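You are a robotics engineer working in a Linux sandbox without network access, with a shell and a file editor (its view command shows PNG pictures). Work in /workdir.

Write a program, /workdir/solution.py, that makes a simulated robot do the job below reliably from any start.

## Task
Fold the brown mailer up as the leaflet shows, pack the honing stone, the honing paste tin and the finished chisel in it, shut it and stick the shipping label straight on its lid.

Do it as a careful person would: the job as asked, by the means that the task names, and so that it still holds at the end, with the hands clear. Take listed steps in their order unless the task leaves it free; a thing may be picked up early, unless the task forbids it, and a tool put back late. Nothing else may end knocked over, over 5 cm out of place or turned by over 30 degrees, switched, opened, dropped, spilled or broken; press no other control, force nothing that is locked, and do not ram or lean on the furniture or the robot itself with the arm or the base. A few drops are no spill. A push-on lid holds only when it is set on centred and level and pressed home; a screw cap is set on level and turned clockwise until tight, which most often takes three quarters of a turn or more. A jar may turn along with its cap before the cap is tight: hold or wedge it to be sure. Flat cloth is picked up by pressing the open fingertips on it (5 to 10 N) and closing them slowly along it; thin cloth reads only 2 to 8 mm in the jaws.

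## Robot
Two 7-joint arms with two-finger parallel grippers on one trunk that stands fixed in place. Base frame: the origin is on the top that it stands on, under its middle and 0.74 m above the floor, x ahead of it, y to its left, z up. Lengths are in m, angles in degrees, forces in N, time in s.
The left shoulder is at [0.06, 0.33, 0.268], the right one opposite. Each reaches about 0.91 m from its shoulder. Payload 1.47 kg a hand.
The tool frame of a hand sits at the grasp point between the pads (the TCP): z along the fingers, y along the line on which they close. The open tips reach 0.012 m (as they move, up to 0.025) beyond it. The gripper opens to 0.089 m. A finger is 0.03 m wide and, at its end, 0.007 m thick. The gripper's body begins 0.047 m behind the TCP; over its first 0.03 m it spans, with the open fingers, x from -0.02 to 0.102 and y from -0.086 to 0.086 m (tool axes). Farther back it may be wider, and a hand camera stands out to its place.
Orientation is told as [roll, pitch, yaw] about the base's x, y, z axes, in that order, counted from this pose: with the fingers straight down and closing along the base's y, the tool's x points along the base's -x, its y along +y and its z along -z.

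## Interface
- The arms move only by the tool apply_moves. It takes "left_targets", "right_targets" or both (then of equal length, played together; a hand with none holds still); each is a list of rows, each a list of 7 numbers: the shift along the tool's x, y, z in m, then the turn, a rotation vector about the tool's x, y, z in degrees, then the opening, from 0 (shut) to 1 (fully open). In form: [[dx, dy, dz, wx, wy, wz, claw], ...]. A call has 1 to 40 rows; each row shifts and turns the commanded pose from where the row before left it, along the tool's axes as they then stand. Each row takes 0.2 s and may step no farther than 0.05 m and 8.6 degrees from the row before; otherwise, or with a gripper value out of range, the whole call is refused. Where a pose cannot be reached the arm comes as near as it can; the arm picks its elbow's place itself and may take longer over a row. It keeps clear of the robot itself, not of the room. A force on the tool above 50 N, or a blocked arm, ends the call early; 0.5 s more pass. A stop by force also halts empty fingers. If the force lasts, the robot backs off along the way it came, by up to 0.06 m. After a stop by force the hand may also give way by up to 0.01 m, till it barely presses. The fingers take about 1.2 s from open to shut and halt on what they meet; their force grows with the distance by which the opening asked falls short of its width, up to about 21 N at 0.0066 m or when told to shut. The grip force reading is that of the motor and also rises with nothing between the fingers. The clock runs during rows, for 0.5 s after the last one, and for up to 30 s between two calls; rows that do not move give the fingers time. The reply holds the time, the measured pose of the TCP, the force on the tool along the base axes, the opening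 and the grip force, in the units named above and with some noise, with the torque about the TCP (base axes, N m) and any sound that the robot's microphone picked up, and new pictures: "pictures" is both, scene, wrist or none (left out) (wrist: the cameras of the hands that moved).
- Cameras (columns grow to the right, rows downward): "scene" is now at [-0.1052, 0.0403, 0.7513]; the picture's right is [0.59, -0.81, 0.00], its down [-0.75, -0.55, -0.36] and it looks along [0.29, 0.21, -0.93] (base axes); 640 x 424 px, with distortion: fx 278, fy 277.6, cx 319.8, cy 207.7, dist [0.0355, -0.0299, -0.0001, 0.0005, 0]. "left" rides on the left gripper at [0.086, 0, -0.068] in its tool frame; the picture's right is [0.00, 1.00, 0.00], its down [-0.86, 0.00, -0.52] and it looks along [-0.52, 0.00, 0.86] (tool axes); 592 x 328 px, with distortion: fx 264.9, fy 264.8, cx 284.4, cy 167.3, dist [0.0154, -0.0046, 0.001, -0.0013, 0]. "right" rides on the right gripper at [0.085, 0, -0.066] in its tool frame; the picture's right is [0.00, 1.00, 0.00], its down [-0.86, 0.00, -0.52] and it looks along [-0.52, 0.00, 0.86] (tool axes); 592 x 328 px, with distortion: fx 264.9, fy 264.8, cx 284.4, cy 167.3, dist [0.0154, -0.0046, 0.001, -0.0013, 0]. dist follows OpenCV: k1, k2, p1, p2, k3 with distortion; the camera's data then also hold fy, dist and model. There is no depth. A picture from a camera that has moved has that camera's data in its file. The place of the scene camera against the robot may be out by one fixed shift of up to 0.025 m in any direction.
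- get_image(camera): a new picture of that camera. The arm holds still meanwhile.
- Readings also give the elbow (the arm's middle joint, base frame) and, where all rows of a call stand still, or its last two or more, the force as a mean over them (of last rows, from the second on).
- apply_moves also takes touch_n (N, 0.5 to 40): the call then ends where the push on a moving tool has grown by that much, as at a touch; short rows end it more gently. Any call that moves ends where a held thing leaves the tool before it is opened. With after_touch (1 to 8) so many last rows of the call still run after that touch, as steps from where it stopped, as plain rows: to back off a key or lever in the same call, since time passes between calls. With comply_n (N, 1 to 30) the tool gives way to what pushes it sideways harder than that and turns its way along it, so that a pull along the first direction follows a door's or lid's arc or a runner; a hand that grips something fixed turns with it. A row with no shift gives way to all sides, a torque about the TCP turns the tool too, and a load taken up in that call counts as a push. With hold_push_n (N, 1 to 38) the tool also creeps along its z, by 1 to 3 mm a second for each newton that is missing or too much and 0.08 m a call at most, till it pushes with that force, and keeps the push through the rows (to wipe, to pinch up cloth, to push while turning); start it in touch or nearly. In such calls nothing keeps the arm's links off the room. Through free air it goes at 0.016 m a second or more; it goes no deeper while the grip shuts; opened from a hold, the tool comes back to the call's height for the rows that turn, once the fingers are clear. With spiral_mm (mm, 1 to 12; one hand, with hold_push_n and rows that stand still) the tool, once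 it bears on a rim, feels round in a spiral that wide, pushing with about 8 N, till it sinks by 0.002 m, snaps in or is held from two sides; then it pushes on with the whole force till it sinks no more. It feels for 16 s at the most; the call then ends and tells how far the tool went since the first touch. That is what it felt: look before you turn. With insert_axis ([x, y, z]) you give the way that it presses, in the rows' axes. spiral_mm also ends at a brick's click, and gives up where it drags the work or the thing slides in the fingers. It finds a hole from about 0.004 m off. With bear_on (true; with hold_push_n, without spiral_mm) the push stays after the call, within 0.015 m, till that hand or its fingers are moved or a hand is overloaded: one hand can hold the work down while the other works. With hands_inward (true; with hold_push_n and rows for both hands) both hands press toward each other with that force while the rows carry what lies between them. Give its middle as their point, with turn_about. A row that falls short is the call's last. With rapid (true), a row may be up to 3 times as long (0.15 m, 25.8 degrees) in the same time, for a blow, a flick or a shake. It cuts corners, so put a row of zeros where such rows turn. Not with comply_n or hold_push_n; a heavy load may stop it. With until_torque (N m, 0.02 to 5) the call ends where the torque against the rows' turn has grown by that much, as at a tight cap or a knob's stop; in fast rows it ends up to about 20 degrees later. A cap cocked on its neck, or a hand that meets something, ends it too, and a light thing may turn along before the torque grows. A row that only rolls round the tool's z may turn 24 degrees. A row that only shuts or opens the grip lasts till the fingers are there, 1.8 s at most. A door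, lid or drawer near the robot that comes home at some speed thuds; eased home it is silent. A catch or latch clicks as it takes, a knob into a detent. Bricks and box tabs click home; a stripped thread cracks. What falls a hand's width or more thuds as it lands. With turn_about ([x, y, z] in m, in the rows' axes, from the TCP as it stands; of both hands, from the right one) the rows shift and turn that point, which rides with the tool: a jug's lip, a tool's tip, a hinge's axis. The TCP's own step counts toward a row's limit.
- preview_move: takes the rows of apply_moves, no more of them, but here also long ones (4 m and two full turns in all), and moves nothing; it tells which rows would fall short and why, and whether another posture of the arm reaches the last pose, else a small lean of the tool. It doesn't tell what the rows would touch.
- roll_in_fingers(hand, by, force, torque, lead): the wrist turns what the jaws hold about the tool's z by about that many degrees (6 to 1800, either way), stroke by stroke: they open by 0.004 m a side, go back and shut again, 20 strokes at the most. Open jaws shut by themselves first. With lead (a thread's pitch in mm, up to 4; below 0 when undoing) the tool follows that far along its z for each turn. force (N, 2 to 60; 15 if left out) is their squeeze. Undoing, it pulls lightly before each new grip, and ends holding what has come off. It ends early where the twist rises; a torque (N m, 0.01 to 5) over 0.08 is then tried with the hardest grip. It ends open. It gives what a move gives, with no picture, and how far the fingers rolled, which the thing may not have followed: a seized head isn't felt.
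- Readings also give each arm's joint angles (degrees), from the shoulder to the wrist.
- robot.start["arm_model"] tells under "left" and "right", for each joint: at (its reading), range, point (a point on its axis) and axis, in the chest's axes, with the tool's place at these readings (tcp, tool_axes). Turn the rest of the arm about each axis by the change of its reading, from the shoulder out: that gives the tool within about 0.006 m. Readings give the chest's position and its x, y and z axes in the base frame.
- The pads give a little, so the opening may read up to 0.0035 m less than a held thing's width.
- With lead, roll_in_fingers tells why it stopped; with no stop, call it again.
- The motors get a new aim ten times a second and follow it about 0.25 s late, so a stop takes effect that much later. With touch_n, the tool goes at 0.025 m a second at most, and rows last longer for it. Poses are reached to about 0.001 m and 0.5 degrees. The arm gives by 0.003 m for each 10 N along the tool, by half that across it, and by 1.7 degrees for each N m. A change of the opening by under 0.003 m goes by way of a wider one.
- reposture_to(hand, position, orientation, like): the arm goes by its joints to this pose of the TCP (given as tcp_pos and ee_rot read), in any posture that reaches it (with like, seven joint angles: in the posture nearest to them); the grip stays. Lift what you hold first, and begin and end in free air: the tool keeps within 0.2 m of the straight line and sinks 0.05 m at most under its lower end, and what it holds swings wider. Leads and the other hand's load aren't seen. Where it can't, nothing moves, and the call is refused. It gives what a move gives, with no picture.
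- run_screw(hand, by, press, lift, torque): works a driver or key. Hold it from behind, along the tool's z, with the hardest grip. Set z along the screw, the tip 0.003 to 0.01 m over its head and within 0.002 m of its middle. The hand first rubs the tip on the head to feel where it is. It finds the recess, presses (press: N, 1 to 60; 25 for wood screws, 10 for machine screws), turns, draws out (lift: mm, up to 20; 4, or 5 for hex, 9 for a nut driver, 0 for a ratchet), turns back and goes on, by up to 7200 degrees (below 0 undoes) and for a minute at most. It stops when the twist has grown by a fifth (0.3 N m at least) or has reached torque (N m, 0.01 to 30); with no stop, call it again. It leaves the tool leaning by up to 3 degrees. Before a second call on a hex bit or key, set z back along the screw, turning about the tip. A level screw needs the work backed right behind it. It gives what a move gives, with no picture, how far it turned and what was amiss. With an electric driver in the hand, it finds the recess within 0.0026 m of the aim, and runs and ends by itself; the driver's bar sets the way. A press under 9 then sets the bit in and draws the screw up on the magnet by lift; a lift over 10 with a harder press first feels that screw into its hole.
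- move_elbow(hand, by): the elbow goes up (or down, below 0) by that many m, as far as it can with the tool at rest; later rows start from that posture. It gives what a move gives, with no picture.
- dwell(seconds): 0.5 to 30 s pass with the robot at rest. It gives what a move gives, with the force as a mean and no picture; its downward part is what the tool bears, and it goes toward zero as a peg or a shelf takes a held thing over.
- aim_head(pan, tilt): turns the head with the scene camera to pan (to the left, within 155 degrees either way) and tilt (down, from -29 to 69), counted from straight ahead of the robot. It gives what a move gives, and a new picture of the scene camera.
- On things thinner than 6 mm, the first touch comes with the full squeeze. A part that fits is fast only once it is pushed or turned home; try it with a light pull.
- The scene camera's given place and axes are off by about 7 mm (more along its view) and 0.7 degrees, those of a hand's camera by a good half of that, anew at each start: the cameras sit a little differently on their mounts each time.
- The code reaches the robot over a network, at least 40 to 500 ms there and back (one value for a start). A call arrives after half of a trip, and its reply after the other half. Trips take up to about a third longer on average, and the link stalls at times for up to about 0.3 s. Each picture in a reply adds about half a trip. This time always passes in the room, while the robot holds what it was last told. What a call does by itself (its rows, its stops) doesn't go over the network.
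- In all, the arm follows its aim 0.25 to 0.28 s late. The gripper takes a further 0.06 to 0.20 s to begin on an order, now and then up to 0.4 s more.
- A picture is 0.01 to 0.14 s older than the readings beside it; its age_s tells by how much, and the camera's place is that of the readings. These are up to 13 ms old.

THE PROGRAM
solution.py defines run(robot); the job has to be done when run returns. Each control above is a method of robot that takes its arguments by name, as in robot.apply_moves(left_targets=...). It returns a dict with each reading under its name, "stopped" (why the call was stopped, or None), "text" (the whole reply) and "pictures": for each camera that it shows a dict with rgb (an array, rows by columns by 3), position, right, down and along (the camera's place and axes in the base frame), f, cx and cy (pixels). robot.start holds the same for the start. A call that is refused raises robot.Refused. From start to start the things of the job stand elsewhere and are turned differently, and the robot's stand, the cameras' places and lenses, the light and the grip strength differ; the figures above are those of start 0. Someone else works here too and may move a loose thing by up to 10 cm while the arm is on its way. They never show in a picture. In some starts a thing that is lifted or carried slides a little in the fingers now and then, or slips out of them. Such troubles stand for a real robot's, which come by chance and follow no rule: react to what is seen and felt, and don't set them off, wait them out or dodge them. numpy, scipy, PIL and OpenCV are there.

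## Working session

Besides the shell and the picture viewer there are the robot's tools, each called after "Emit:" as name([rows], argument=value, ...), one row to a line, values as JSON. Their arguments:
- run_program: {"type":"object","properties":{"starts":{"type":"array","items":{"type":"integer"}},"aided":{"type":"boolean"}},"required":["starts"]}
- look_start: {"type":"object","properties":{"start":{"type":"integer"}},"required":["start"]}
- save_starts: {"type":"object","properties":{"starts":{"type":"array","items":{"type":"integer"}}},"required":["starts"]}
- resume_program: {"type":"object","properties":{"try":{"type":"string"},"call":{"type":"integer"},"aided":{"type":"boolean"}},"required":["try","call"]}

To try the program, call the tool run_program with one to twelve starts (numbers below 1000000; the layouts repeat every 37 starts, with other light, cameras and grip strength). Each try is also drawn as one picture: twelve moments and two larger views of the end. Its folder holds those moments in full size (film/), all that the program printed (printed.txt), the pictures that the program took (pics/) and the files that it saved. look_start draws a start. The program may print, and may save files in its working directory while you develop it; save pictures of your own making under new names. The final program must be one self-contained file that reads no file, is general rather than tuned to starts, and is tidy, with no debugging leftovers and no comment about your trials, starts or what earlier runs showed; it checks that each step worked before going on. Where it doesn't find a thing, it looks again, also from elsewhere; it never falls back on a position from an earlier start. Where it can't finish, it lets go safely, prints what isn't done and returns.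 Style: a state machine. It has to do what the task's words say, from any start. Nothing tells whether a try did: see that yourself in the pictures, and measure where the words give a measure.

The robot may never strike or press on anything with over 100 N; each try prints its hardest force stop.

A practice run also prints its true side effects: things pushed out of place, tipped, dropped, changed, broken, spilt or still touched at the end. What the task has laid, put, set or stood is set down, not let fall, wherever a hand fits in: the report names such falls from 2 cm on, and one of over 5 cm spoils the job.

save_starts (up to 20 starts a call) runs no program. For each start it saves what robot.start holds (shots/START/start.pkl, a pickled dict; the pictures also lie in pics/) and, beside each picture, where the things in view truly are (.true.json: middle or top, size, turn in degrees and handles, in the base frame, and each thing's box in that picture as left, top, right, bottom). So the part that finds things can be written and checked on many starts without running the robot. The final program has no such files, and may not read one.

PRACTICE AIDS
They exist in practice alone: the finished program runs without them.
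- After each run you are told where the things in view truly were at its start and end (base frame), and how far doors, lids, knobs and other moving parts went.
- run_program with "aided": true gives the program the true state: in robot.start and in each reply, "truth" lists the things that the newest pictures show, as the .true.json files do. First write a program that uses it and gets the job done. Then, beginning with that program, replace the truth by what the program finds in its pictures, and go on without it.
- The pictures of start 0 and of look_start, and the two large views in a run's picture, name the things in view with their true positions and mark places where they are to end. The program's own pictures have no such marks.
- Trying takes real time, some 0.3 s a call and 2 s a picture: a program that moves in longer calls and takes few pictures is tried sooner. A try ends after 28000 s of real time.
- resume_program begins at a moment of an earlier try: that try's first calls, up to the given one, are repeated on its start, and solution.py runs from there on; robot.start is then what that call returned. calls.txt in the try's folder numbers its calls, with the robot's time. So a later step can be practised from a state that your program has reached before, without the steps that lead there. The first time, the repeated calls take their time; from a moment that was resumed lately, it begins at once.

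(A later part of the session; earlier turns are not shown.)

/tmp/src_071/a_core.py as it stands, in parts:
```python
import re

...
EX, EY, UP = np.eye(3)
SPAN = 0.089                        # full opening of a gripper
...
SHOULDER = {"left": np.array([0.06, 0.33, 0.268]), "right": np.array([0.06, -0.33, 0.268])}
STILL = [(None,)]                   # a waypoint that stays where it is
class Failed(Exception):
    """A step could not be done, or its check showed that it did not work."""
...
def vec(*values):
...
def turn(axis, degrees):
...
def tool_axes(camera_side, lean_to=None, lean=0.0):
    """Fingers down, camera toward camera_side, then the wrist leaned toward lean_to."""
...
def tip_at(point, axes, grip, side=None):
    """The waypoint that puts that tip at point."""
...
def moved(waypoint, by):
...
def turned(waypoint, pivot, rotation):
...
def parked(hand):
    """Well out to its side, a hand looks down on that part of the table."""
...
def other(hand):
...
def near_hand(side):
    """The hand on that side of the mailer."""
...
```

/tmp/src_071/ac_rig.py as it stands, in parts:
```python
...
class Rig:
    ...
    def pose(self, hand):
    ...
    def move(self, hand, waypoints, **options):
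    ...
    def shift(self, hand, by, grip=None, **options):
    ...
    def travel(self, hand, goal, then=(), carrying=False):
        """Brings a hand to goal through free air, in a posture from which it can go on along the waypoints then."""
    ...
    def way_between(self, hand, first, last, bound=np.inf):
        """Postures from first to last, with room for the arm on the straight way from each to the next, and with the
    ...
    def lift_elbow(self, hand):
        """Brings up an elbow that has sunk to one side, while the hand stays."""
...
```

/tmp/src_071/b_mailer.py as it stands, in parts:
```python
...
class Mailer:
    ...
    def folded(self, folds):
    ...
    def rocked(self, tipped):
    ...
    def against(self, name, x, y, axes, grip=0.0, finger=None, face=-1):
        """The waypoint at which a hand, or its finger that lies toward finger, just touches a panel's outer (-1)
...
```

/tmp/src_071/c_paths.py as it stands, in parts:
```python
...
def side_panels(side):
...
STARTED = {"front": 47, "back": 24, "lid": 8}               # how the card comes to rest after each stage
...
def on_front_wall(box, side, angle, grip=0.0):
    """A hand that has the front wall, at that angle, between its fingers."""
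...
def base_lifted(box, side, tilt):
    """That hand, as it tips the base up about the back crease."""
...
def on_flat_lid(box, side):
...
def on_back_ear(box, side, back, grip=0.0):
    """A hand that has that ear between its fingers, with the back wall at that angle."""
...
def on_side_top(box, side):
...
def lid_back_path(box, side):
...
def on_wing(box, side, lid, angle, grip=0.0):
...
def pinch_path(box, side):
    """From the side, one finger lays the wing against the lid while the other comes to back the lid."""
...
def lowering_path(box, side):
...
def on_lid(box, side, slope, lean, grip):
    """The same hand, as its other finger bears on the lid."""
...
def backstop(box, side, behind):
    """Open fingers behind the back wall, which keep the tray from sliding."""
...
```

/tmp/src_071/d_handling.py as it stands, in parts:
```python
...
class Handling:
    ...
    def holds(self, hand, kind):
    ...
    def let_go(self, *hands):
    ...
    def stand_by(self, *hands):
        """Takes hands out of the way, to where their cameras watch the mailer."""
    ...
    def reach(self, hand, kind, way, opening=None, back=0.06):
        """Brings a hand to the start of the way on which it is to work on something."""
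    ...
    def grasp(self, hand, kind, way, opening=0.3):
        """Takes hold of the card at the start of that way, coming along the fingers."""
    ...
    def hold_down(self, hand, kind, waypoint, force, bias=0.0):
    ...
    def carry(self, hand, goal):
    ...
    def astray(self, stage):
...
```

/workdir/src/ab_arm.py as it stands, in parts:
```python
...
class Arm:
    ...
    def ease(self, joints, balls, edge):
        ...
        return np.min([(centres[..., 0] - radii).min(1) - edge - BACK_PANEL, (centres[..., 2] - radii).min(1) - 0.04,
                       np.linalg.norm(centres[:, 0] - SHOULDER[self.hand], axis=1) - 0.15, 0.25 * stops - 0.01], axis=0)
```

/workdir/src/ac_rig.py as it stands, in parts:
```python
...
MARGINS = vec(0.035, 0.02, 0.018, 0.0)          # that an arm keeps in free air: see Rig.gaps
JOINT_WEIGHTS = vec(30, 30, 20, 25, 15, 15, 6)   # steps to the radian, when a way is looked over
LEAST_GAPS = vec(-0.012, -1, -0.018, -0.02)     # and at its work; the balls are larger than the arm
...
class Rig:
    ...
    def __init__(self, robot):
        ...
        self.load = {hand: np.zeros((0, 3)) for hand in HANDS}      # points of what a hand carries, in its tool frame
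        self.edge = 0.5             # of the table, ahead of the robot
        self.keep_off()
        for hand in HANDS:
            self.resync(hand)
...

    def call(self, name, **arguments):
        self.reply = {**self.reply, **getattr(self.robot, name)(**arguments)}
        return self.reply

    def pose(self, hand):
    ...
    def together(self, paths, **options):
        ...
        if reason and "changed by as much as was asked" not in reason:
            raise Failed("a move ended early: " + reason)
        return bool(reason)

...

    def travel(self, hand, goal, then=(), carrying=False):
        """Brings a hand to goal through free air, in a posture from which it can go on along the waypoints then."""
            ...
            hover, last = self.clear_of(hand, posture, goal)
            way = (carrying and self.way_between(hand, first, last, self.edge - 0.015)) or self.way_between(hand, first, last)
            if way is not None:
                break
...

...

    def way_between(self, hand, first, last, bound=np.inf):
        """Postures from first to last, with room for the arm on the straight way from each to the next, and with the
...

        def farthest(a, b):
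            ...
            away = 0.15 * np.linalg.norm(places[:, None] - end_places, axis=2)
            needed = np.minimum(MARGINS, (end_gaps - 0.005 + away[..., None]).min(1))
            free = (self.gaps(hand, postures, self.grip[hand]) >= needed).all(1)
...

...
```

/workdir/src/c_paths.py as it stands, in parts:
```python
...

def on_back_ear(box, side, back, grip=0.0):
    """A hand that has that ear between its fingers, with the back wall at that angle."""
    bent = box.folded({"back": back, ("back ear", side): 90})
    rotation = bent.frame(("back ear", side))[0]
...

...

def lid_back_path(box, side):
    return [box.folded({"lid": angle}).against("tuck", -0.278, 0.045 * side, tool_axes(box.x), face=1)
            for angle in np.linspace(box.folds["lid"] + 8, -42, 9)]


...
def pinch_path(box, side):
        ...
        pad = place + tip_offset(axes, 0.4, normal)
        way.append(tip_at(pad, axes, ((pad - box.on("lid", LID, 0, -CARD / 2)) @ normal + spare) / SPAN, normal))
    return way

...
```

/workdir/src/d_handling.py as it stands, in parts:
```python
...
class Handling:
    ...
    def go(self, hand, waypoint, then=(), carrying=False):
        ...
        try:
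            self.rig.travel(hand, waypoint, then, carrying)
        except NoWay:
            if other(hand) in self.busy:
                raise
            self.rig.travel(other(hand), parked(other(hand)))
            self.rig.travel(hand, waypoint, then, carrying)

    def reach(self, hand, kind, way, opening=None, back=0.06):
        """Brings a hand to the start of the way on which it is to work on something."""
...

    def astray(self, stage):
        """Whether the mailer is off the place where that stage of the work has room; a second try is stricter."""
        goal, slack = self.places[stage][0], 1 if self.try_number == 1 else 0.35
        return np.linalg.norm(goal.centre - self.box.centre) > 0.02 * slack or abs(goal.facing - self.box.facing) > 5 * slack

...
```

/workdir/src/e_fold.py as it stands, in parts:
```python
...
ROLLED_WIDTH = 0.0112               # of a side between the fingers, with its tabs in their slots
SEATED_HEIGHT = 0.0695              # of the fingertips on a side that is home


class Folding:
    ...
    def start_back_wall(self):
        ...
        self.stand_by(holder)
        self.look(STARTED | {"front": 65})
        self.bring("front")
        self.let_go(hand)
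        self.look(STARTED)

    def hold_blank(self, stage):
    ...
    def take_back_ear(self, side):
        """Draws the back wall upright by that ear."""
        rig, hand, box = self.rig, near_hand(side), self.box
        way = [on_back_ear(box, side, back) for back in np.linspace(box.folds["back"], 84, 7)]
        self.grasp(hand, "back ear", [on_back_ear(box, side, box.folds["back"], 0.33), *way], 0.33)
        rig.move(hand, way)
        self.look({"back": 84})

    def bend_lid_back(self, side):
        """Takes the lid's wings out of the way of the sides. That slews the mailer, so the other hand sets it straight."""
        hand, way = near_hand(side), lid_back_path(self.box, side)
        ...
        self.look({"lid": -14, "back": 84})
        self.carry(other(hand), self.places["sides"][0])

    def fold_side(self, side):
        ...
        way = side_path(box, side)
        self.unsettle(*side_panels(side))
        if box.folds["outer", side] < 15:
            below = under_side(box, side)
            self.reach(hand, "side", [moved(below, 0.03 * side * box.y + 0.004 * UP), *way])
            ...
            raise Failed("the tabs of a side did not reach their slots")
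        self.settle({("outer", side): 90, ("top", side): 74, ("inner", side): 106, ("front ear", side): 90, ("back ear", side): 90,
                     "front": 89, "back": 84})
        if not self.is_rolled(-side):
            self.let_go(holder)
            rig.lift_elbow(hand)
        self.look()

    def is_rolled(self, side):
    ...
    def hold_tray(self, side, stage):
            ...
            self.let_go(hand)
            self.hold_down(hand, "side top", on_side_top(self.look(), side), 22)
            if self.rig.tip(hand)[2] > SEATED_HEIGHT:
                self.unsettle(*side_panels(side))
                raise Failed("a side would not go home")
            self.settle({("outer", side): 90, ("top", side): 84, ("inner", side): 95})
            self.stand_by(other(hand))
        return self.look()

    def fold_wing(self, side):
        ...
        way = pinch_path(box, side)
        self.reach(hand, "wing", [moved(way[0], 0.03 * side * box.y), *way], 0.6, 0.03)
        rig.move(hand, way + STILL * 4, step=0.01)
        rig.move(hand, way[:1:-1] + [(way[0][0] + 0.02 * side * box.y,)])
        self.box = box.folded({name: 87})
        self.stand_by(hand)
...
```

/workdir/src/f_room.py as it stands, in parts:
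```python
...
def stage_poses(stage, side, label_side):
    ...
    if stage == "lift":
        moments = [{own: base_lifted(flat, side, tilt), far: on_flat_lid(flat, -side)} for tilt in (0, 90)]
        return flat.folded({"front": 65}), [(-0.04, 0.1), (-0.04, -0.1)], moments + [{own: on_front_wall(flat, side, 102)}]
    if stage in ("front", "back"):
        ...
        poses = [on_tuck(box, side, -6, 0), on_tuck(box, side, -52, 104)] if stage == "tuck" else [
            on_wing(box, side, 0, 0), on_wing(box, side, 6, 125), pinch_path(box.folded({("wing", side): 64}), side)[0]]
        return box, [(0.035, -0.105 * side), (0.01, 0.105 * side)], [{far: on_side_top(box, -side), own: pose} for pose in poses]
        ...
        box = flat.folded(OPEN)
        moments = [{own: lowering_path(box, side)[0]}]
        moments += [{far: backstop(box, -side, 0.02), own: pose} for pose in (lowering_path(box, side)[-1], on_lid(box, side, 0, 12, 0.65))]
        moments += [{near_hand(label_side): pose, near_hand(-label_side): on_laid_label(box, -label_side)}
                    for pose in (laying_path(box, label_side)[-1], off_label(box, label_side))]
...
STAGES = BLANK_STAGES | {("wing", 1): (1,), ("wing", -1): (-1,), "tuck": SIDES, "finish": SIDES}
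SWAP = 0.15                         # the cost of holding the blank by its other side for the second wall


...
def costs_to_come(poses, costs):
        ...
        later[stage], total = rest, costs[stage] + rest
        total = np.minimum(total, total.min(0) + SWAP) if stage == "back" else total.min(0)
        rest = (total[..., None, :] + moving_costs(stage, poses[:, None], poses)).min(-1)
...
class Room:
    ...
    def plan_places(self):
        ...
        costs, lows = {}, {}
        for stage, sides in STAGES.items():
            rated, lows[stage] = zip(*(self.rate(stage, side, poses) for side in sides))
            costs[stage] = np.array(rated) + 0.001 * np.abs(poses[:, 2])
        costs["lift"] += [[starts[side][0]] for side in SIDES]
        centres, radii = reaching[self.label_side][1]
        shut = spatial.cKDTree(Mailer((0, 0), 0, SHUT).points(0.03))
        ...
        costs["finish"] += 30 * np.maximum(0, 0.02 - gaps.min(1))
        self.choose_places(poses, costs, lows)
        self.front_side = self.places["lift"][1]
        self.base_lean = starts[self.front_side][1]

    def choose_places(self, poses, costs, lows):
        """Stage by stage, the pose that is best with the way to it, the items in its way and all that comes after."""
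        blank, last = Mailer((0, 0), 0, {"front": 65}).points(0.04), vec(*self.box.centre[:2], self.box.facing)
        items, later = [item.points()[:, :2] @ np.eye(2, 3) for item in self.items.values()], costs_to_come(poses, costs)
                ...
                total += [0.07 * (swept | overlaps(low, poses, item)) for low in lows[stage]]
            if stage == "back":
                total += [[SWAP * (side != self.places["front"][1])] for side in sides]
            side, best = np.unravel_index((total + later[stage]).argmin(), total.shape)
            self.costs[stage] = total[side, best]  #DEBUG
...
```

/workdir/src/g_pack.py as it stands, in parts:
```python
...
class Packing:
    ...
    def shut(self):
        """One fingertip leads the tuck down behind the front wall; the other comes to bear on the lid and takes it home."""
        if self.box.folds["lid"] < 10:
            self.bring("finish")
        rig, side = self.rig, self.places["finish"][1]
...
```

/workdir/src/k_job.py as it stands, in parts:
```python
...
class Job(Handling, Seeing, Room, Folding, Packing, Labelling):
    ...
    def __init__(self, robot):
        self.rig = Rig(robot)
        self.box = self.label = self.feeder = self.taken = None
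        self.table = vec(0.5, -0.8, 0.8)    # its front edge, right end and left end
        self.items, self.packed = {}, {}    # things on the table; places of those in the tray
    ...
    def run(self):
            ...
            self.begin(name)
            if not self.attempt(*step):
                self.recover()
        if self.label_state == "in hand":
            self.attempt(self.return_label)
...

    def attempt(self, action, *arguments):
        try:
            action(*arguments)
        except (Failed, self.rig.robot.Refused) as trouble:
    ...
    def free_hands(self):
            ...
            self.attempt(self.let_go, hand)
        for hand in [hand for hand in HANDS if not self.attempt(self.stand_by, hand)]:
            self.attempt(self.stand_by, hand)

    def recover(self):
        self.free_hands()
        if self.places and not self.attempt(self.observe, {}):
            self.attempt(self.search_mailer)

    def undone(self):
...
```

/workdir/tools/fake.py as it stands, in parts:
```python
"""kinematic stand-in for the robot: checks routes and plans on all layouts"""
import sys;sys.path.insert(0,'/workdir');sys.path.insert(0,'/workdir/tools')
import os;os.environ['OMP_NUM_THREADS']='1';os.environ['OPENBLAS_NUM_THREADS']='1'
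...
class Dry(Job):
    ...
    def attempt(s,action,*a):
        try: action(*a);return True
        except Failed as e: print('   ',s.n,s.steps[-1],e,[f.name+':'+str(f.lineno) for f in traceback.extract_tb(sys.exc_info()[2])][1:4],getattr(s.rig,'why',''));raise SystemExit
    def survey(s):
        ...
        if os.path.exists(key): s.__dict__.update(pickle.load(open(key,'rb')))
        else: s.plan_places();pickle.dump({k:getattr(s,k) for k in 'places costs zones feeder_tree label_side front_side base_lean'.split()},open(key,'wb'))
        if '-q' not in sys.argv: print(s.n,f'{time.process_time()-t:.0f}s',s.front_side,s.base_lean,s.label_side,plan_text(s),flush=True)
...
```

```bash
cd /workdir; sed -n 1,125p src/i_seeing.py; sed -n '/^class Mailer/,/def against/p' src/b_mailer.py
```

```text
# ---------------------------------------------------------------- looking

SURVEY_VIEWS = (-25, 0.36, 40), (100, 0.36, 25), (40, 0.3, 25)      # bearing, distance and slant, for the left hand
ENOUGH = {STONE: 0.35, TIN: 0.35, CHISEL: 0.3, "feeder": 0.65, "label": 0.6}        # of a thing must be seen to count


class Seeing:
    """Keeps what is known of the table up to date."""

    def snap(self, *names):
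        """New pictures of these cameras."""
        hulls = {hand: np.c_[centres[0], radii] for hand in HANDS for centres, radii in [self.rig.balls(hand)]}
        return [Picture(self.cameras[name], self.rig.call("get_image", camera=name)["pictures"][name],
                        np.vstack([FEET_BALLS] + [hulls[hand][HAND_BALLS * (hand == name):] for hand in HANDS])) for name in names]

    def snap_from(self, hand, waypoint):
        """As a list, the hand's picture from there; none if it cannot get there."""
        try:
            self.go(hand, waypoint)
        except NoWay:
            return []
        return self.snap(hand)

    def tour(self, near):
        """Pictures from one place after another, all over the table; first of the part near that y."""
        for y in sorted(np.linspace(self.table[1] + 0.15, self.table[2] - 0.15, 5), key=lambda y: abs(y - near)):
            hand = near_hand(y)
            self.stand_by(other(hand))
            self.let_go(hand)
            for x, bearing, slant in ((0.24, 0, 30), (0.15, 70, 30)):
                yield self.snap_from(hand, view(vec(x, y, 0), bearing * side_of(hand), 0.4, slant)) + self.snap("scene")

    def survey(self):
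        """Finds the flat blank, fits the cameras to it, finds everything else and plans the work."""
        self.cameras = {"scene": Camera((0.015, 0.015, 0.017), 0.7)} | {hand: Camera((0.003, 0.003, 0.005), 0.4) for hand in HANDS}
        self.rig.call("aim_head", pan=0, tilt=69)
        for hand in sorted(HANDS, key=lambda hand: -side_of(hand) * self.rig.pose(hand)[0][1]):
            self.go(hand, parked(hand))
        pictures = self.snap("scene", *HANDS)
        if self.try_number > 1:
            pictures += [picture for more in self.tour(0) for picture in more[:-1]]
        box = rough_blank(pictures)
        for hand in HANDS:
            for bearing, distance, slant in SURVEY_VIEWS:
                pictures += self.snap_from(hand, view(box.at(-0.04, 0), bearing * side_of(hand), distance, slant))
            self.go(hand, parked(hand))
        box, support = calibrated_blank(box, pictures)
        if support < 0.15:
            raise Failed("the mailer was not found")
        self.box, self.table = box, table_bounds(pictures, box)
        self.rig.edge = self.table[0]
        self.settle({name: 0 for name in box.folds if name not in ("front", "back", "lid")})
        for name in (*ITEMS, "feeder"):
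            self.search(name, pictures)
        self.plan_places()

    def observe(self, expected):
        """Sees how the mailer stands, after work that should have brought the expected folds, and if things were moved."""
        self.unsettle(*expected)
        before, pictures = self.box.folded(self.settled), self.snap("scene", *HANDS)
        may_tip = before.folds["back"] > 10 and not any(self.is_rolled(side) for side in SIDES)
        box, support = track_mailer(before, expected, self.settled, pictures, may_tip)
        self.box = box if support > 0.06 else before.folded(expected)
        if self.box is not box:
            raise Failed("the mailer is not seen as it should be")
        if box.folds["lid"] < 30:
            for name in [*self.items, *self.packed]:
                self.spot(name, pictures, doubtful=True)
        self.note_obstacles()

    def look(self, expected=None):
        """Observes in the course of a step, which ends here if the mailer has tipped over or got away."""
        before = self.box
        self.observe(expected or {})
        box, pressing = self.box, any(self.holds(hand, kind) for hand in HANDS for kind in ("base", "flat side", "side top"))
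        if box.tipped:
            raise Failed("the mailer has tipped over backward")
        if pressing and np.linalg.norm(box.at(0, 0.1) - before.at(0, 0.1)) + 0.002 * abs(box.facing - before.facing) > 0.025:
            raise Failed("the mailer has moved under the holding hand")
        return box

    def settle(self, folds):
        """Notes folds that are known, and that stay as they are till they are worked on."""
        self.settled |= folds
        self.box = self.box.folded(folds)

    def unsettle(self, *names):
        self.settled = {name: fold for name, fold in self.settled.items() if name not in names}

    def search_mailer(self):
        """Looks for a mailer that is not where it was, all over the table."""
        pictures = self.snap("scene", *HANDS)
        for more in self.tour(self.box.centre[1]):
            pictures = pictures[:3] + more
            pose = best_pose(*template(self.box, pictures[0].eye - self.box.centre),
                             [(picture, picture.evidence("card")) for picture in pictures], (0.28, 0, 0), (0.2, 0.5, 60), 0.04)[0]
            box, support = track_mailer(self.box.moved(pose[:2], pose[2]), {}, self.settled, pictures, self.box.folds["back"] > 10)
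            if support > 0.12:
                self.box = box
                return
        raise Failed("the mailer was not found")

    def on_table(self, place):
        return -0.08 < place[0] < self.table[0] + 0.01 and self.table[1] - 0.02 < place[1] < self.table[2] + 0.02

    def spot(self, name, pictures, doubtful=False):
        """Notes where an item or the feeder is, if the pictures show it; from doubtful ones, only if it has moved."""
        if name == "feeder":
            pose, share = locate(name, pictures, LABEL_HEIGHT, lambda place: self.on_table(place) and trunk_gap(place) > 0.03)
            if share > ENOUGH[name]:
                self.label = self.feeder = vec(*pose[:2], LABEL_HEIGHT), pose[2]
            return share > ENOUGH[name]
        known = self.items.get(name)
        pose, share = locate(name, pictures, CARD / 2, self.on_table, known and (*known.centre[:2], known.facing))
        if share < ENOUGH[name] + 0.15 * doubtful:
            return False
        centre = vec(*pose[:2], 0)
        item = Item(name, centre + CARD * UP * (np.linalg.norm(self.box.points() - centre, axis=1).min() < 0.016), pose[2])
        if all(self.is_rolled(side) for side in SIDES) and (np.abs(self.box.local(centre)[:2]) < (0.055, 0.095)).all():
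            if not doubtful:
                self.packed[name] = self.box.local(centre)
                self.items.pop(name, None)
        elif not (doubtful and known and np.linalg.norm(item.centre - known.centre) < 0.015):
class Mailer:
    """Where the mailer stands and how far each crease is folded, in degrees. The weight of its lid can tip it over
    backward: when tipped is 1, it lies on its back wall."""

    def __init__(self, centre, facing, folds=None, tipped=0):
        self.centre, self.facing, self.tipped = vec(centre[0], centre[1], 0), facing, tipped
        self.x, self.y = vec(cos(facing), sin(facing), 0), vec(-sin(facing), cos(facing), 0)
        self.folds = {name: 0.0 for name in PANELS if name != "base"} | (folds or {})
        rotation = np.stack([self.x, self.y, UP], 1) @ turn(-EY, tipped * self.folds["back"])
        self.frames = {"base": (rotation, self.at(BACK, 0, CARD / 2) - BACK * rotation[:, 0])}

    def folded(self, folds):
        return Mailer(self.centre, self.facing, self.folds | folds, self.tipped)

    def moved(self, centre, facing):
        return Mailer(centre, facing, self.folds, self.tipped)

    def rocked(self, tipped):
        return Mailer(self.centre, self.facing, self.folds, tipped)

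    def at(self, x, y, z=0.0):
        return self.centre + x * self.x + y * self.y + z * UP

    def local(self, points):
        return (points - self.centre) @ np.stack([self.x, self.y, UP], 1)

    def frame(self, name):
        """Rotation and shift that take a panel from the flat blank, whose mid-plane is z = 0, to its place."""
        if name not in self.frames:
            parent, crease, outward, _ = PANELS[name]
            rotation, shift = self.frame(parent)
            fold = turn(vec(outward[1], -outward[0], 0), self.folds[name])
            self.frames[name] = rotation @ fold, shift + rotation @ (crease - fold @ crease)
        return self.frames[name]

    def on(self, name, x, y, inward=0.0):
        rotation, shift = self.frame(name)
        return rotation @ vec(x, y, inward) + shift

    def against(self, name, x, y, axes, grip=0.0, finger=None, face=-1):
```

```bash
cd /workdir; grep -n -E "^def |^class |    def " src/bb_vision.py | cut -c1-140; sed -n '/^class Tracker/,$p' src/bb_vision.py
```

```text
10:def ramp(values, low, high):
14:def closed(layer, size):
19:def lookup(layer, pixels):
27:class Camera:
31:    def __init__(self, shift_doubt, turn_doubt):
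36:class Picture:
39:    def __init__(self, camera, shot, balls):
65:    def aim(self):
70:    def project(self, points):
74:    def on_level(self, pixels, height):
78:    def colour(self, name):
98:    def evidence(self, name):
107:    def covered(self, name, points):
118:    def shows(self, points):
132:def rim_samples():
144:def carried_by(name):
158:class Shape:
161:    def __init__(self, box):
168:    def hides(self, eye, points, beyond):
176:    def edges(self, picture, reach, among=True):
205:    def support(self, pictures, among=True, reach=0.002):
216:    def merit(self, pictures, among=True, reach=0.002):
229:    def slopes(self, seen, across):
239:def fit_mailer(box, pictures, doubts, reaches, cameras=()):
270:def other_folds(box, name):
280:def track_mailer(box, expected, settled, pictures, may_tip=False):
283:    def fitted(guess, loose=expected, reaches=FAR_TO_NEAR):
288:    def best(*fits):
291:    def relocated(guess):
321:def template(box, eye):
330:def best_pose(points, weights, layers, guess, span, step):
350:def rough_blank(pictures, guess=(0.3, 0, 0), span=(0.2, 0.5, 180), step=0.04):
355:def calibrated_blank(box, pictures):
```

```bash
cd /workdir; sed -n 203,320p src/bb_vision.py; cat tools/ev.py | cut -c1-200
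```

```text
        return tuple(part[open_view] for part in (seen, across[seen], span * parts[best] / scale, quality, np.hypot(0.6 / scale, 0.0007)))

    def support(self, pictures, among=True, reach=0.002):
        """For each panel: how much its rims in the pictures speak for it, and how many of them should be seen.
        Rims that fall on one spot of a picture share a vote."""
        votes = np.zeros((2, len(NAMES)))
        for picture in pictures:
            seen, _, _, quality, _ = self.edges(picture, reach, among)
            pixels = picture.project(self.rims[seen])
            shares = 1 / np.maximum(0, 1 - spatial.distance.cdist(pixels, pixels) / 3).sum(1)
            votes += [np.bincount(RIM_PANEL[seen], weights, len(NAMES)) for weights in (shares * (quality - 0.3), shares)]
        return votes

    def merit(self, pictures, among=True, reach=0.002):
        """How much these rims, and the card's colour within the whole outline, speak for this shape."""
        total = self.support(pictures, among, reach)[0].sum()
        corners = CORNERS @ self.turns[..., :2].transpose(0, 2, 1) + self.shifts[:, None]
        for picture in pictures:
            mask = np.zeros(picture.light.shape, np.uint8)
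            for pixels in picture.project(corners):
                if (pixels != -99).all():
                    cv2.fillConvexPoly(mask, (pixels * 4).astype(np.int32), 1, shift=2)
            scale = np.linalg.norm(picture.eye - self.box.centre) / picture.focus[0] / 0.016
            total += cv2.mean(picture.evidence("card"), mask)[0] * cv2.countNonZero(mask) * scale ** 2
        return total

    def slopes(self, seen, across):
        """How far those rims move that way per unit of the mailer's place, heading and folds."""
        rims = self.rims[seen]
        pivots = (self.turns[1:] @ CREASE_PLACE[..., None])[..., 0] + self.shifts[1:]
        axes = (self.turns[1:] @ CREASE_AXIS[..., None])[..., 0]
        riding = RIDES_ON[RIM_PANEL[seen]] - self.box.tipped * np.array([name == "back" for name in NAMES[1:]])
        folds = (np.cross(axes, rims[:, None] - pivots) * across[:, None]).sum(2) * riding
        return np.c_[across[:, :2], np.radians(np.c_[np.cross(rims - self.box.centre, across)[:, 2], folds])]


def fit_mailer(box, pictures, doubts, reaches, cameras=()):
    """The mailer that fits the edges in the pictures best and is near this one, by the doubt that is given for each fold.
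    The cameras that are named are moved to fit as well."""
    first = np.r_[box.centre[:2], box.facing, [box.folds[name] for name in NAMES[1:]], np.zeros(6 * len(cameras))]
    doubt = np.concatenate([(0.02, 0.02, 8), [doubts[name] for name in NAMES[1:]], *(camera.doubt for camera in cameras)])
    values, own = first.copy(), len(NAMES) + 2
    values[own:] = np.ravel([camera.offset for camera in cameras])
    for reach in reaches:
        shape, found = Shape(box), []
        for picture in pictures:
            seen, across, off, quality, noise = shape.edges(picture, reach)
            slopes = np.c_[shape.slopes(seen, across), np.zeros((len(seen), 6 * len(cameras)))]
            if cameras:
                at = own + 6 * cameras.index(picture.camera)
                slopes[:, at:at + 6] = -np.c_[across @ picture.axes, np.cross(shape.rims[seen] - picture.eye, across) @ picture.axes]
            found.append((slopes, off, np.maximum(quality - 0.1, 0), np.hypot(noise, 0.15 * reach)))
        slopes, off, quality, noise = (np.concatenate(part) for part in zip(*found))
        change = np.zeros(len(values))
        for _ in range(4):
            weights = 0.25 * quality / (noise ** 2 + 0.4 * (off - slopes @ change) ** 2)
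            change = np.linalg.solve(slopes.T * weights @ slopes + np.diag(doubt ** -2.0),
                                     slopes.T @ (weights * off) + (first - values) / doubt ** 2)
        values += change
        box = Mailer(values[:2], values[2], dict(zip(NAMES[1:], values[3:own])), box.tipped)
        for camera, offset in zip(cameras, values[own:].reshape(-1, 6)):
            camera.offset = offset.copy()
        for picture in pictures:
            picture.aim()
    return box


def other_folds(box, name):
    """The mailer with that crease at each angle that it can have, alone and with the next crease going along."""
    kind, side = (name, 0) if name in FOLD_RANGES else name
    angles = np.arange(*FOLD_RANGES[kind], {"back": 2.5, "lid": 3, "outer": 4}.get(kind, 6))
    found = [box.folded({name: angle}) for angle in angles]
    for crease, rate in {"back": [("lid", -1)], "top": [(("inner", side), 1)]}.get(kind, []):
        found += [box.folded({name: angle, crease: box.folds[crease] + rate * (angle - box.folds[name])}) for angle in angles[::2]]
    return found


def track_mailer(box, expected, settled, pictures, may_tip=False):
    """The mailer as the pictures show it, after work that should have brought the expected folds; and how well they
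    bear it out. Other folds are tried for those creases, and for any that the pictures speak against."""
    def fitted(guess, loose=expected, reaches=FAR_TO_NEAR):
        doubts = {name: 2 if name in settled else 8 if name in loose else 3 for name in NAMES}
        shape = Shape(fit_mailer(guess, pictures, doubts, reaches))
        return shape.merit(pictures), shape.box, *shape.support(pictures)

    def best(*fits):
        return max(fits, key=lambda fit: fit[0])

    def relocated(guess):
        pose = best_pose(*template(guess, pictures[0].eye - guess.centre), [(picture, picture.evidence("card")) for picture in pictures],
                         (*box.centre[:2], box.facing), (0.12, 0.12, 40), 0.03)[0]
        return guess.moved(pose[:2], pose[2])

    guesses = [box.folded(expected)]
    merit, seen, votes, counts = fitted(guesses[0])
    close = fitted(guesses[0].moved(seen.centre, seen.facing), reaches=FAR_TO_NEAR[2:])
    merit, seen, votes, counts = best((merit - 2, seen, votes, counts), close)
    if may_tip and (box.tipped or votes.sum() < 0.25 * counts.sum()):
        guesses.append(box.folded({"back": min(box.folds["back"], 55)}).rocked(1 - box.tipped))
        merit, seen, votes, counts = best((merit, seen, votes, counts), fitted(guesses[1], ["back"]))
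    for _ in range(2):
        before = merit
        if votes.sum() < 0.12 * counts.sum():
            merit, seen, votes, counts = best((merit, seen, votes, counts), *(fitted(relocated(guess)) for guess in guesses))
        for name, riders in zip(NAMES[1:], RIDES_ON.T):
            if name in expected or (name not in settled and votes[riders].sum() < 0.12 * (counts[riders].sum() - 8)):
                among = riders[RIM_PANEL] | bool(seen.tipped)
                guess = max(other_folds(seen, name), key=lambda trial: Shape(trial).merit(pictures, among, 0.004))
                if abs(guess.folds[name] - seen.folds[name]) > 4:
                    trial = fitted(guess, [*expected, name], FAR_TO_NEAR[2:])
                    if trial[0] > merit + 4:
                        merit, seen, votes, counts = trial
        if merit == before:
            break
        guesses = [seen]
    return seen, votes.sum() / max(counts.sum(), 30)


"""ev.py [-a] RUN...: tracker against truth on the looks of runs (default only looks with expected folds)"""
import sys;sys.path.insert(0,'/workdir')
import os;os.environ['OMP_NUM_THREADS']='1';os.environ['OPENBLAS_NUM_THREADS']='1'
from pdata import *
cv2.setNumThreads(1)
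from multiprocessing import Pool
def one(arg):
    run,*only=arg.split(':');cams=cams_of(run);o=[];S=[]
    for i,g,old,exp,settled,true in looks(run):
        if (str(i) not in only[0].split(',')) if only else (not exp and '-a' not in sys.argv): continue
        flat={n:0 for n in NAMES[1:] if n not in exp and n not in('front','back','lid') and (abs(true.folds[n])<3 or n[0]=='wing' and true.folds[n]<30) and n not in settled};settled=settled|flat;true=
        if exp.get('back')==55: exp['back']=52
        P=[picture(s,cams) for s in g];t=time.process_time();b0=old.folded(settled)
        box,sup=track_mailer(b0,exp,settled.keys()-exp.keys(),P,True);S.append(sup)
        tl=[t['tilt'] for s in g for t in s['things'] if t['name']=='brown mailer']
        bad=any(abs(box.folds[n]-true.folds[n])>6 for n in NAMES[1:]) or np.linalg.norm(box.centre-true.centre)>.004 or box.tipped or only
        if bad: o.append(f'  {i} {time.process_time()-t:.1f}s sup {sup:.2f} tip {box.tipped}/{tl[:1]} '+diff(box,true,5))
    return f'{run} n={len(S)} min sup {np.sort(S)[:3].round(2)} med {np.median(S):.2f}\n'+'\n'.join(o)
if __name__=='__main__':
    with Pool(2) as p:
        for r in p.imap(one,[a for a in sys.argv[1:] if a[0]!='-']): print(r,flush=True)
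```

```bash
cd /workdir; grep -h -o -E ".{30}click.{0,60}" runs/071_start38/log.txt | head -3; python - <<'EOF'
import pickle
R=pickle.load(open('/workdir/runs/071_start38/rec.pkl','rb'))
print([ (i,{k:v for k,v in r[2].items() if 'click' in str(v)}) for i,r in enumerate(R) if 'click' in str(r[2])])
print(R[300][2].keys())
EOF
cat src/h_label.py | sed -n 1,125p
```

```text
162, 0.002], 90.0, 0)] heard: click, click
162, 0.002], 90.0, 0)] heard: click, click | stopped in row 5 (left hand): touch
[(395, {'heard': 'click, click'}), (432, {'heard': 'click, click'})]
dict_keys(['stopped', 'taken'])


# ---------------------------------------------------------------- the label

BEND = LABEL / 6                    # from the label's middle to where its gripped end bends
BITE = 0.0183                       # from there to the fingertips
CORNER = 0.042                      # from its middle line to the fingers' middle
LABEL_SPOT = (-0.003, 0.025)        # where its middle belongs on the lid
LID_TOP = 0.0645


def on_label(label, side, pitch, roll=0.0, grip=0.0, out=0.0):
    """The hand of that side at a corner of the label's free end. The label is given by its middle and heading."""
    centre, ahead = label[0], level(label[1])
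    aside = side * np.cross(UP, ahead)
    tip = centre + BEND * ahead + CORNER * aside + arc(ahead, pitch, BITE + out) + 0.0008 * UP
    return turned(tip_at(tip, tool_axes(aside, ahead, 90 - pitch), grip), centre + BEND * aside, turn(side * ahead, roll))


def laying_path(box, side):
    """The label's far edge meets the lid first; then the rest is lowered on to it."""
    edge = box.at(LABEL_SPOT[0] - LABEL / 2, LABEL_SPOT[1] + side * CORNER, LID_TOP + 0.001)
    return [tip_at(edge + arc(box.x, chord, reach), tool_axes(side * box.y, box.x, 90 - pitch), 0) for chord, pitch, reach in
            keyframes([(76, 70, 0.085), (55, 58, 0.085), (32, 48, 0.0842), (8.3, 40, 0.0816)], 16)]


def regripped(waypoint, shift, swing):
    """That waypoint for a hand in which the label has slid by shift and turned by swing."""
    axes = waypoint[1] @ turn(EY, -swing)
    return waypoint[0] - axes @ shift, axes, waypoint[2]


def off_label(box, side):
    return moved(laying_path(box, side)[-1], 0.032 * box.x + 0.008 * UP)[:2] + (0.08,)


def on_laid_label(box, side):
    """The hand of that side, as it keeps the label down while the other one lets go."""
    return tip_at(box.at(LABEL_SPOT[0] - 0.017, LABEL_SPOT[1] + 0.005 * side, LID_TOP),
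                  tool_axes(side * box.y, side * box.y - 0.6 * box.x, 15), 0)


class Labelling:
    """Takes the label off its feeder and sticks it on the lid."""

    def take_label(self):
        """Peels it from one corner."""
        rig, side = self.rig, self.label_side
        hand = near_hand(side)
        self.stand_by(other(hand))
        self.let_go(hand)
        before = self.feeder
        self.go(hand, view(before[0], before[1], 0.2, 45))
        if not self.find("feeder", hand) or np.linalg.norm(self.feeder[0] - before[0]) > 0.03:
            raise Failed("the label was not where it had been")
        label = self.feeder
        place, axes, grip = on_label(label, side, 5, grip=0.2, out=0.035)
        self.reach(hand, "label", [(place + 0.025 * UP + 0.01 * level(label[1]), axes, grip), on_label(label, side, 22, 18)], 0.2)
        if rig.move(hand, [(place - 0.003 * UP,), on_label(label, side, 5, grip=0.2)], step=0.005, touch_n=7):
            raise Failed("a finger met the feeder")
        rig.set_grip(hand, 0)
        rig.move(hand, [on_label(label, side, *at) for at in ((12, 4), (18, 10), (22, 18))] + STILL, swing=3)
        place, axes, _ = on_label(label, side, 25)
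        if rig.move(hand, [(place + 0.025 * UP, axes)], step=0.004, touch_n=8):
            rig.move(hand, [on_label(label, side, 5)], step=0.01)
            raise Failed("the label would not peel")
        del self.busy[hand]
        self.label_state = "in hand"
        rig.move(hand, [(place + 0.12 * UP, on_label(label, side, 45)[1])], step=0.02)
        rig.load[hand] = np.array([(x, 0, z) for x in (-0.08, -0.04, 0) for z in (0.06, 0.1)])

    def return_label(self):
        """Lays a label that cannot be used back on its feeder."""
        hand, laid = near_hand(self.label_side), on_label(self.feeder, self.label_side, 25)
        self.stand_by(other(hand))
        self.go(hand, moved(laid, 0.06 * UP), [laid])
        self.rig.move(hand, [moved(laid, 0.004 * UP)], step=0.01, touch_n=6)
        self.engage(hand, "label", 0.1, 0.05)
        self.label_state = "on its feeder"

    def lay_label(self):
        rig, side = self.rig, self.label_side
        hand, helper = near_hand(side), near_hand(-side)
        self.stand_by(helper)
        box = self.look()
        way = laying_path(box, side) + [off_label(box, side)]
        self.go(hand, moved(way[0], 0.03 * UP), way)
        shift, swing, seen = self.slip("label", hand, vec(-CORNER, 0, tip_reach(0) + BITE + BEND), turn(EX, 90), self.snap("scene", helper))
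        if seen and (np.linalg.norm(shift) > 0.004 or abs(swing) > 3):
            way = [regripped(pose, shift, swing) for pose in way]
        rig.check(hand, way)
        self.engage(hand, "label", 0.08, 0.04)
        self.label_state = "laid"
        rig.move(hand, way[:1] + STILL * 2, step=0.005)
        rig.move(hand, way[1:-1], step=0.008)
        rig.load[hand] = np.zeros((0, 3))
        try:
            self.hold_down(helper, "label", on_laid_label(box, -side), 12)
        except NoWay:
            pass
        rig.set_grip(hand, 0.08)
        rig.move(hand, way[-1:], step=0.004)
        self.engage(hand, "air")
        self.let_go(hand, helper)

    def press_label(self):
        """Dabs it all over, so that no part of it can be pushed into a fold."""
        rig, hand = self.rig, near_hand(-self.label_side)
        self.stand_by(other(hand), hand)
        box = self.look()
        if not self.spot_laid_label():
            self.label_state = "on its feeder"
            raise Failed("the label is not on the lid")
        axes, rows = tool_axes(box.x), (-1, 0, 1)
        spots = [self.label[0] * vec(1, 1, 0) + LABEL / 3 * (row * box.x + place * (1 - 2 * (row % 2)) * box.y) + LID_TOP * UP
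                 for row in rows for place in rows]
        self.reach(hand, "label", [tip_at(spot + 0.02 * UP, axes, 0) for spot in spots])
        for spot in spots:
            rig.move(hand, [(rig.aim[hand][0] + 0.012 * UP,), tip_at(spot + 0.007 * UP, axes, 0)])
            rig.shift(hand, -0.017 * UP, step=0.003, touch_n=9)
        self.stand_by(hand)
        self.look()
        if not self.spot_laid_label():
            raise Failed("the label did not stay on the lid")
        self.label_state = "pressed"
```

```bash
cd /workdir; cat tools/sub.py; cat > /tmp/e1.py <<'EOF'
import sys;sys.path.insert(0,'/workdir/tools')
from sub import sub
# rig
sub('ac_rig','''        self.edge = 0.5             # of the table, ahead of the robot
''','''        self.edge = 0.5             # of the table, ahead of the robot
        self.clicks = 0             # heard so far
''')
sub('ac_rig','''        self.reply = {**self.reply, **getattr(self.robot, name)(**arguments)}
        return self.reply
''','''        reply = getattr(self.robot, name)(**arguments)
        self.clicks += str(reply.get("heard")).count("click")
        self.reply = {**self.reply, **reply}
        return self.reply
''')
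sub('ac_rig','''            raise Failed("a move ended early: " + reason)
        return bool(reason)''','''            raise (NoWay if reason == "out of reach" else Failed)("a move ended early: " + reason)
        return bool(reason)''')
sub('ac_rig','''    def travel(self, hand, goal, then=(), carrying=False):''','''    def travel(self, hand, goal, then=(), carrying=False, margins=MARGINS):''')
sub('ac_rig','''            way = (carrying and self.way_between(hand, first, last, self.edge - 0.015)) or self.way_between(hand, first, last)
''','''            way = carrying and self.way_between(hand, first, last, margins, self.edge - 0.015)
            way = way or self.way_between(hand, first, last, margins)
''')
sub('ac_rig','''first, last, bound=np.inf):''','''first, last, margins, bound=np.inf):''')
sub('ac_rig','''needed = np.minimum(MARGINS, ''','''needed = np.minimum(margins, ''')
sub('ac_rig','''JOINT_WEIGHTS =''','''TIGHT_MARGINS = vec(0.012, 0.008, 0.004, -0.008)        # where there is no way with those
JOINT_WEIGHTS =''')
sub('d_handling','''        try:
            self.rig.travel(hand, waypoint, then, carrying)
        except NoWay:
            if other(hand) in self.busy:
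                raise
            self.rig.travel(other(hand), parked(other(hand)))
            self.rig.travel(hand, waypoint, then, carrying)
''','''        with contextlib.suppress(NoWay):
            return self.rig.travel(hand, waypoint, then, carrying)
        if other(hand) not in self.busy:
            with contextlib.suppress(NoWay):
                self.rig.travel(other(hand), parked(other(hand)))
                return self.rig.travel(hand, waypoint, then, carrying)
        return self.rig.travel(hand, waypoint, then, carrying, TIGHT_MARGINS)
''')
sub('d_handling','''    def astray(self, stage):
        """Whether the mailer is off the place where that stage of the work has room; a second try is stricter."""
        goal, slack = self.places[stage][0], 1 if self.try_number == 1 else 0.35
''','''    def astray(self, stage, strict=False):
        """Whether the mailer is off the place where that stage of the work has room; a second try is strict."""
        goal, slack = self.places[stage][0], 0.35 if strict or self.try_number > 1 else 1
''')
sub('ab_arm','''np.linalg.norm(centres[:, 0] - SHOULDER[self.hand], axis=1) - 0.15, ''','''2 * np.linalg.norm(centres[:, 0] - SHOULDER[self.hand], axis=1) - 0.344, ''')
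# planner
sub('f_room','''        moments = [{own: base_lifted(flat, side, tilt), far: on_flat_lid(flat, -side)} for tilt in (0, 90)]
        return flat.folded({"front": 65}), [(-0.04, 0.1), (-0.04, -0.1)], moments + [{own: on_front_wall(flat, side, 102)}]''',
'''        moments = [{own: on_flat_lid(flat, side), far: base_lifted(flat, -side, tilt)} for tilt in (0, 90)]
        return flat.folded({"front": 65}), [(-0.04, 0.1), (-0.04, -0.1)], moments + [{far: on_front_wall(flat, -side, 102)}]''')
sub('f_room','''on_wing(box, side, 6, 125), pinch_path(box.folded({("wing", side): 64}), side)[0]]''',
'''on_wing(box, side, 6, 125), *pinch_path(box.folded({"lid": -1, ("wing", side): 62}), side)[::13]]''')
sub('f_room','''        moments = [{own: lowering_path(box, side)[0]}]
        moments += [{far: backstop(box, -side, 0.02), own: pose} for pose in (lowering_path(box, side)[-1], on_lid(box, side, 0, 12, 0.65))]
''','''        way, stop = lowering_path(box, side), backstop(box, -side, 0.02)
        moments = [{own: way[0]}, {own: way[-1], far: moved(stop, 0.15 * UP)}]
        moments += [{own: pose, far: stop} for pose in (way[-1], on_lid(box, side, 0, 12, 0.65))]
''')
sub('f_room','''SWAP = 0.15                         # the cost of holding the blank by its other side for the second wall
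''','''SWAPS = {"front": 0.3, "back": 0.15}        # the cost of changing hands before these stages
''')
sub('f_room','''total.min(0) + SWAP) if stage == "back" else total.min(0)''','''total.min(0) + SWAPS[stage]) if stage in SWAPS else total.min(0)''')
sub('f_room','''        costs["lift"] += [[starts[side][0]] for side in SIDES]
''','''        costs["lift"] += [[starts[-side][0]] for side in SIDES]
''')
sub('f_room','''        self.choose_places(poses, costs, lows)
        self.front_side = self.places["lift"][1]
        self.base_lean = starts[self.front_side][1]

    def choose_places(self, poses, costs, lows):
        """Stage by stage, the pose that is best with the way to it, the items in its way and all that comes after."""
''','''        self.options = poses, costs, lows
        self.choose_places(list(STAGES))
        self.front_side = -self.places["lift"][1]
        self.base_lean = starts[self.front_side][1]

    def change_place(self):
        """Gives up the place of the stage that is due, as an arm has found no room there."""
        stages, (poses, costs, _) = self.stages_left(), self.options
        if not self.astray(stages[0], strict=True):
            place, side = self.places[stages[0]]
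            near = (np.abs(poses - (*place.centre[:2], place.facing)) < (0.03, 0.03, 5)).all(1)
            costs[stages[0]][STAGES[stages[0]].index(side), near] += 1
            self.choose_places(stages)

    def choose_places(self, stages):
        """Stage by stage, the pose that is best with the way to it, the items in its way and all that comes after."""
        poses, costs, lows = self.options
''')
sub('f_room','''        for stage, sides in STAGES.items():
            moving, ways =''','''        for stage in stages:
            sides = STAGES[stage]
            moving, ways =''')
sub('f_room','''            if stage == "back":
                total += [[SWAP * (side != self.places["front"][1])] for side in sides]
''','''            if stage in SWAPS:
                total += [[SWAPS[stage] * (side != self.places["front" if stage == "back" else "lift"][1])] for side in sides]
''')
sub('k_job','''            if not self.attempt(*step):
                self.recover()
''','''            if trouble := self.attempt(*step):
                self.recover(trouble)
''')
sub('k_job','''    def attempt(self, action, *arguments):
        try:''','''    def attempt(self, action, *arguments):
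        """Gives the trouble that ended the action, if there was any."""
        try:''')
sub('k_job','''            return False
        return True

    def free''','''            return trouble
        return None

    def free''')
sub('k_job','''if not self.attempt(self.stand_by, hand)]''','''if self.attempt(self.stand_by, hand)]''')
sub('k_job','''    def recover(self):
        self.free_hands()
        if self.places and not self.attempt(self.observe, {}):
            self.attempt(self.search_mailer)
''','''    def recover(self, trouble):
        self.free_hands()
        if self.places and self.attempt(self.observe, {}):
            self.attempt(self.search_mailer)
        if self.places and isinstance(trouble, NoWay):
            self.change_place()
''')
sub('k_job','''        self.box = self.label = self.feeder = self.taken = None
''','''        self.box = self.label = self.feeder = self.taken = self.options = None
        self.latched = set()                # sides whose tabs were heard to click home
''')
# paths
sub('c_paths','''.against("tuck", -0.278, 0.045 * side, tool_axes(box.x), face=1)
            for angle in np.linspace(box.folds["lid"] + 8, -42, 9)]''','''.against("tuck", -0.278, -0.07 * side, axes, face=1)
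            for angle in np.linspace(box.folds["lid"] + 10, -42, 9)]''')
sub('c_paths','''def lid_back_path(box, side):
''','''def lid_back_path(box, side):
    """A finger bends the lid back. It pushes above the ear that is held, so that the mailer is not slewed."""
    axes = tool_axes(side * box.y, side * box.y, 20)
''')
sub('c_paths','''def on_back_ear(box, side, back, grip=0.0):
    """A hand that has that ear between its fingers, with the back wall at that angle."""
    bent = box.folded({"back": back, ("back ear", side): 90})''','''def on_back_ear(box, side, back, grip=0.0, fold=90):
    """A hand that has that ear between its fingers, with the back wall at that angle."""
    bent = box.folded({"back": back, ("back ear", side): fold})''')
sub('c_paths','''        way.append(tip_at(pad, axes, ((pad - box.on("lid", LID, 0, -CARD / 2)) @ normal + spare) / SPAN, normal))
    return way''','''        way.append(tip_at(pad, axes, ((pad - box.on("lid", LID, 0, -CARD / 2)) @ normal + spare) / SPAN, normal))
    return [moved(way[0], 0.025 * side * box.y), *way]''')
# folding
sub('e_fold','''        self.look(STARTED | {"front": 65})
        self.bring("front")
        self.let_go(hand)
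        self.look(STARTED)
''','''        self.look(STARTED | {"front": 65})
''')
sub('e_fold','''        self.stand_by(hand)
        self.look()
        return side, hand
''','''        sprung = {"front": STARTED["front"]} if self.holds(hand, "front wall") and stage == "front" else {}
        self.stand_by(hand)
        self.look(sprung)
        return side, hand
''')
sub('e_fold','''        rig, hand, box = self.rig, near_hand(side), self.box
        way = [on_back_ear(box, side, back) for back in np.linspace(box.folds["back"], 84, 7)]
        self.grasp(hand, "back ear", [on_back_ear(box, side, box.folds["back"], 0.33), *way], 0.33)
        rig.move(hand, way)
        self.look({"back": 84})
''','''        rig, hand, box, ear = self.rig, near_hand(side), self.box, ("back ear", side)
        way = [on_back_ear(box, side, back) for back in np.linspace(box.folds["back"], 84, 7)]
        self.unsettle(ear)
        self.grasp(hand, "back ear", [on_back_ear(box, side, box.folds["back"], 0.33, box.folds[ear]), *way], 0.33)
        rig.move(hand, way)
        for _ in range(3):
            box = self.look({"back": 84, ear: 89})
            if box.folds["back"] > 81:
                return
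            rig.move(hand, [turned(rig.aim[hand], box.on("base", BACK, 0), turn(box.y, 85 - box.folds["back"]))], step=0.01)
        raise Failed("the back wall did not come upright")
''')
sub('e_fold','''out of the way of the sides. That slews the mailer, so the other hand sets it straight."""''','''out of the way of the sides."""''')
sub('e_fold','''        self.carry(other(hand), self.places["sides"][0])
''','')
sub('e_fold','''        self.settle({("outer", side): 90, ("top", side): 74, ("inner", side): 106, ("front ear", side): 90, ("back ear", side): 90,
                     "front": 89, "back": 84})
        if not self.is_rolled(-side):
            self.let_go(holder)
            rig.lift_elbow(hand)
        self.look()
''','''        clicks = rig.clicks
        rig.shift(hand, -0.009 * UP, step=0.003)
        rig.move(hand, [rig.pose(hand)])
        self.settle({("front ear", side): 90, ("back ear", side): 90, "front": 89, "back": 84})
        if not self.is_rolled(-side):
            self.let_go(holder)
            rig.lift_elbow(hand)
        self.see_side(side, clicks)

    def see_side(self, side, clicks):
        """Checks a rolled side. It is fast if its tabs have clicked since that many clicks had been heard."""
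        if self.rig.clicks > clicks:
            self.latched.add(side)
            self.settle(dict(zip(side_panels(side), (90, 82, 97))))
        self.look({} if side in self.latched else dict(zip(side_panels(side), (90, 76, 104))))
        if not self.is_rolled(side):
            raise Failed("a side has sprung open")
''')
sub('e_fold','''            self.hold_down(hand, "side top", on_side_top(self.look(), side), 22)
            if self.rig.tip(hand)[2] > SEATED_HEIGHT:
                self.unsettle(*side_panels(side))
                raise Failed("a side would not go home")
            self.settle({("outer", side): 90, ("top", side): 84, ("inner", side): 95})
            self.stand_by(other(hand))
        return self.look()
''','''            box, clicks = self.look(), self.rig.clicks
            self.hold_down(hand, "side top", on_side_top(box, side), 22)
            self.stand_by(other(hand))
            self.see_side(side, clicks)
            return self.box
        return self.look()
''')
sub('e_fold','''SEATED_HEIGHT = 0.0695              # of the fingertips on a side that is home
''','')
sub('e_fold','''        self.reach(hand, "wing", [moved(way[0], 0.03 * side * box.y), *way], 0.6, 0.03)
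        rig.move(hand, way + STILL * 4, step=0.01)
        rig.move(hand, way[:1:-1] + [(way[0][0] + 0.02 * side * box.y,)])
''','''        self.reach(hand, "wing", way, 0.6, 0.025)
        rig.move(hand, way + STILL * 4, step=0.01)
        rig.move(hand, way[:2:-1] + [way[0][:1]])
''')
sub('e_fold','''        self.unsettle(*side_panels(side))
        if box.folds["outer"''','''        self.unsettle(*side_panels(side))
        self.latched.discard(side)
        if box.folds["outer"''')
sub('g_pack','''        if self.box.folds["lid"] < 10:
            self.bring("finish")''','''        if self.box.folds["lid"] < 20:
            self.bring("finish")''')
sub('bb_vision','''    if may_tip and (box.tipped or votes.sum() < 0.25 * counts.sum()):''','''    if may_tip:''')
sub('bb_vision','''guesses.append(box.folded({"back": min(box.folds["back"], 55)}).rocked(1 - box.tipped))''','''guesses.append(guesses[0].folded({"back": min(guesses[0].folds["back"], 55)}).rocked(1 - box.tipped))''')
sub('i_seeing','''        may_tip = before.folds["back"] > 10 and not any(self.is_rolled(side) for side in SIDES)
''','''        may_tip = before.folded(expected).folds["back"] > 6 and not any(self.is_rolled(side) for side in SIDES)
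''')
sub('a_core','import re','import contextlib\nimport re')
sub('tools/fake.py',"try: action(*a);return True","try: action(*a);return None")
sub('tools/fake.py',"'places costs zones","'options places costs zones")
EOF
python /tmp/e1.py; head -20 src/a_core.py
```

```text
def sub(f,a,b,n=1):
    f='/workdir/'+f if '.' in f else f'/workdir/src/{f}.py'
    s=open(f).read(); assert a in s,(f,a); open(f,'w').write(s.replace(a,b) if n==0 else s.replace(a,b,n))
import contextlib
import re

import cv2
import numpy as np
from scipy import ndimage, optimize, spatial
from scipy.spatial.transform import Rotation

HANDS = ("left", "right")
EX, EY, UP = np.eye(3)
SPAN = 0.089                        # full opening of a gripper
HOME_AXES = np.diag([-1.0, 1.0, -1.0])
SHOULDER = {"left": np.array([0.06, 0.33, 0.268]), "right": np.array([0.06, -0.33, 0.268])}
STILL = [(None,)]                   # a waypoint that stays where it is


class Failed(Exception):
    """A step could not be done, or its check showed that it did not work."""
```

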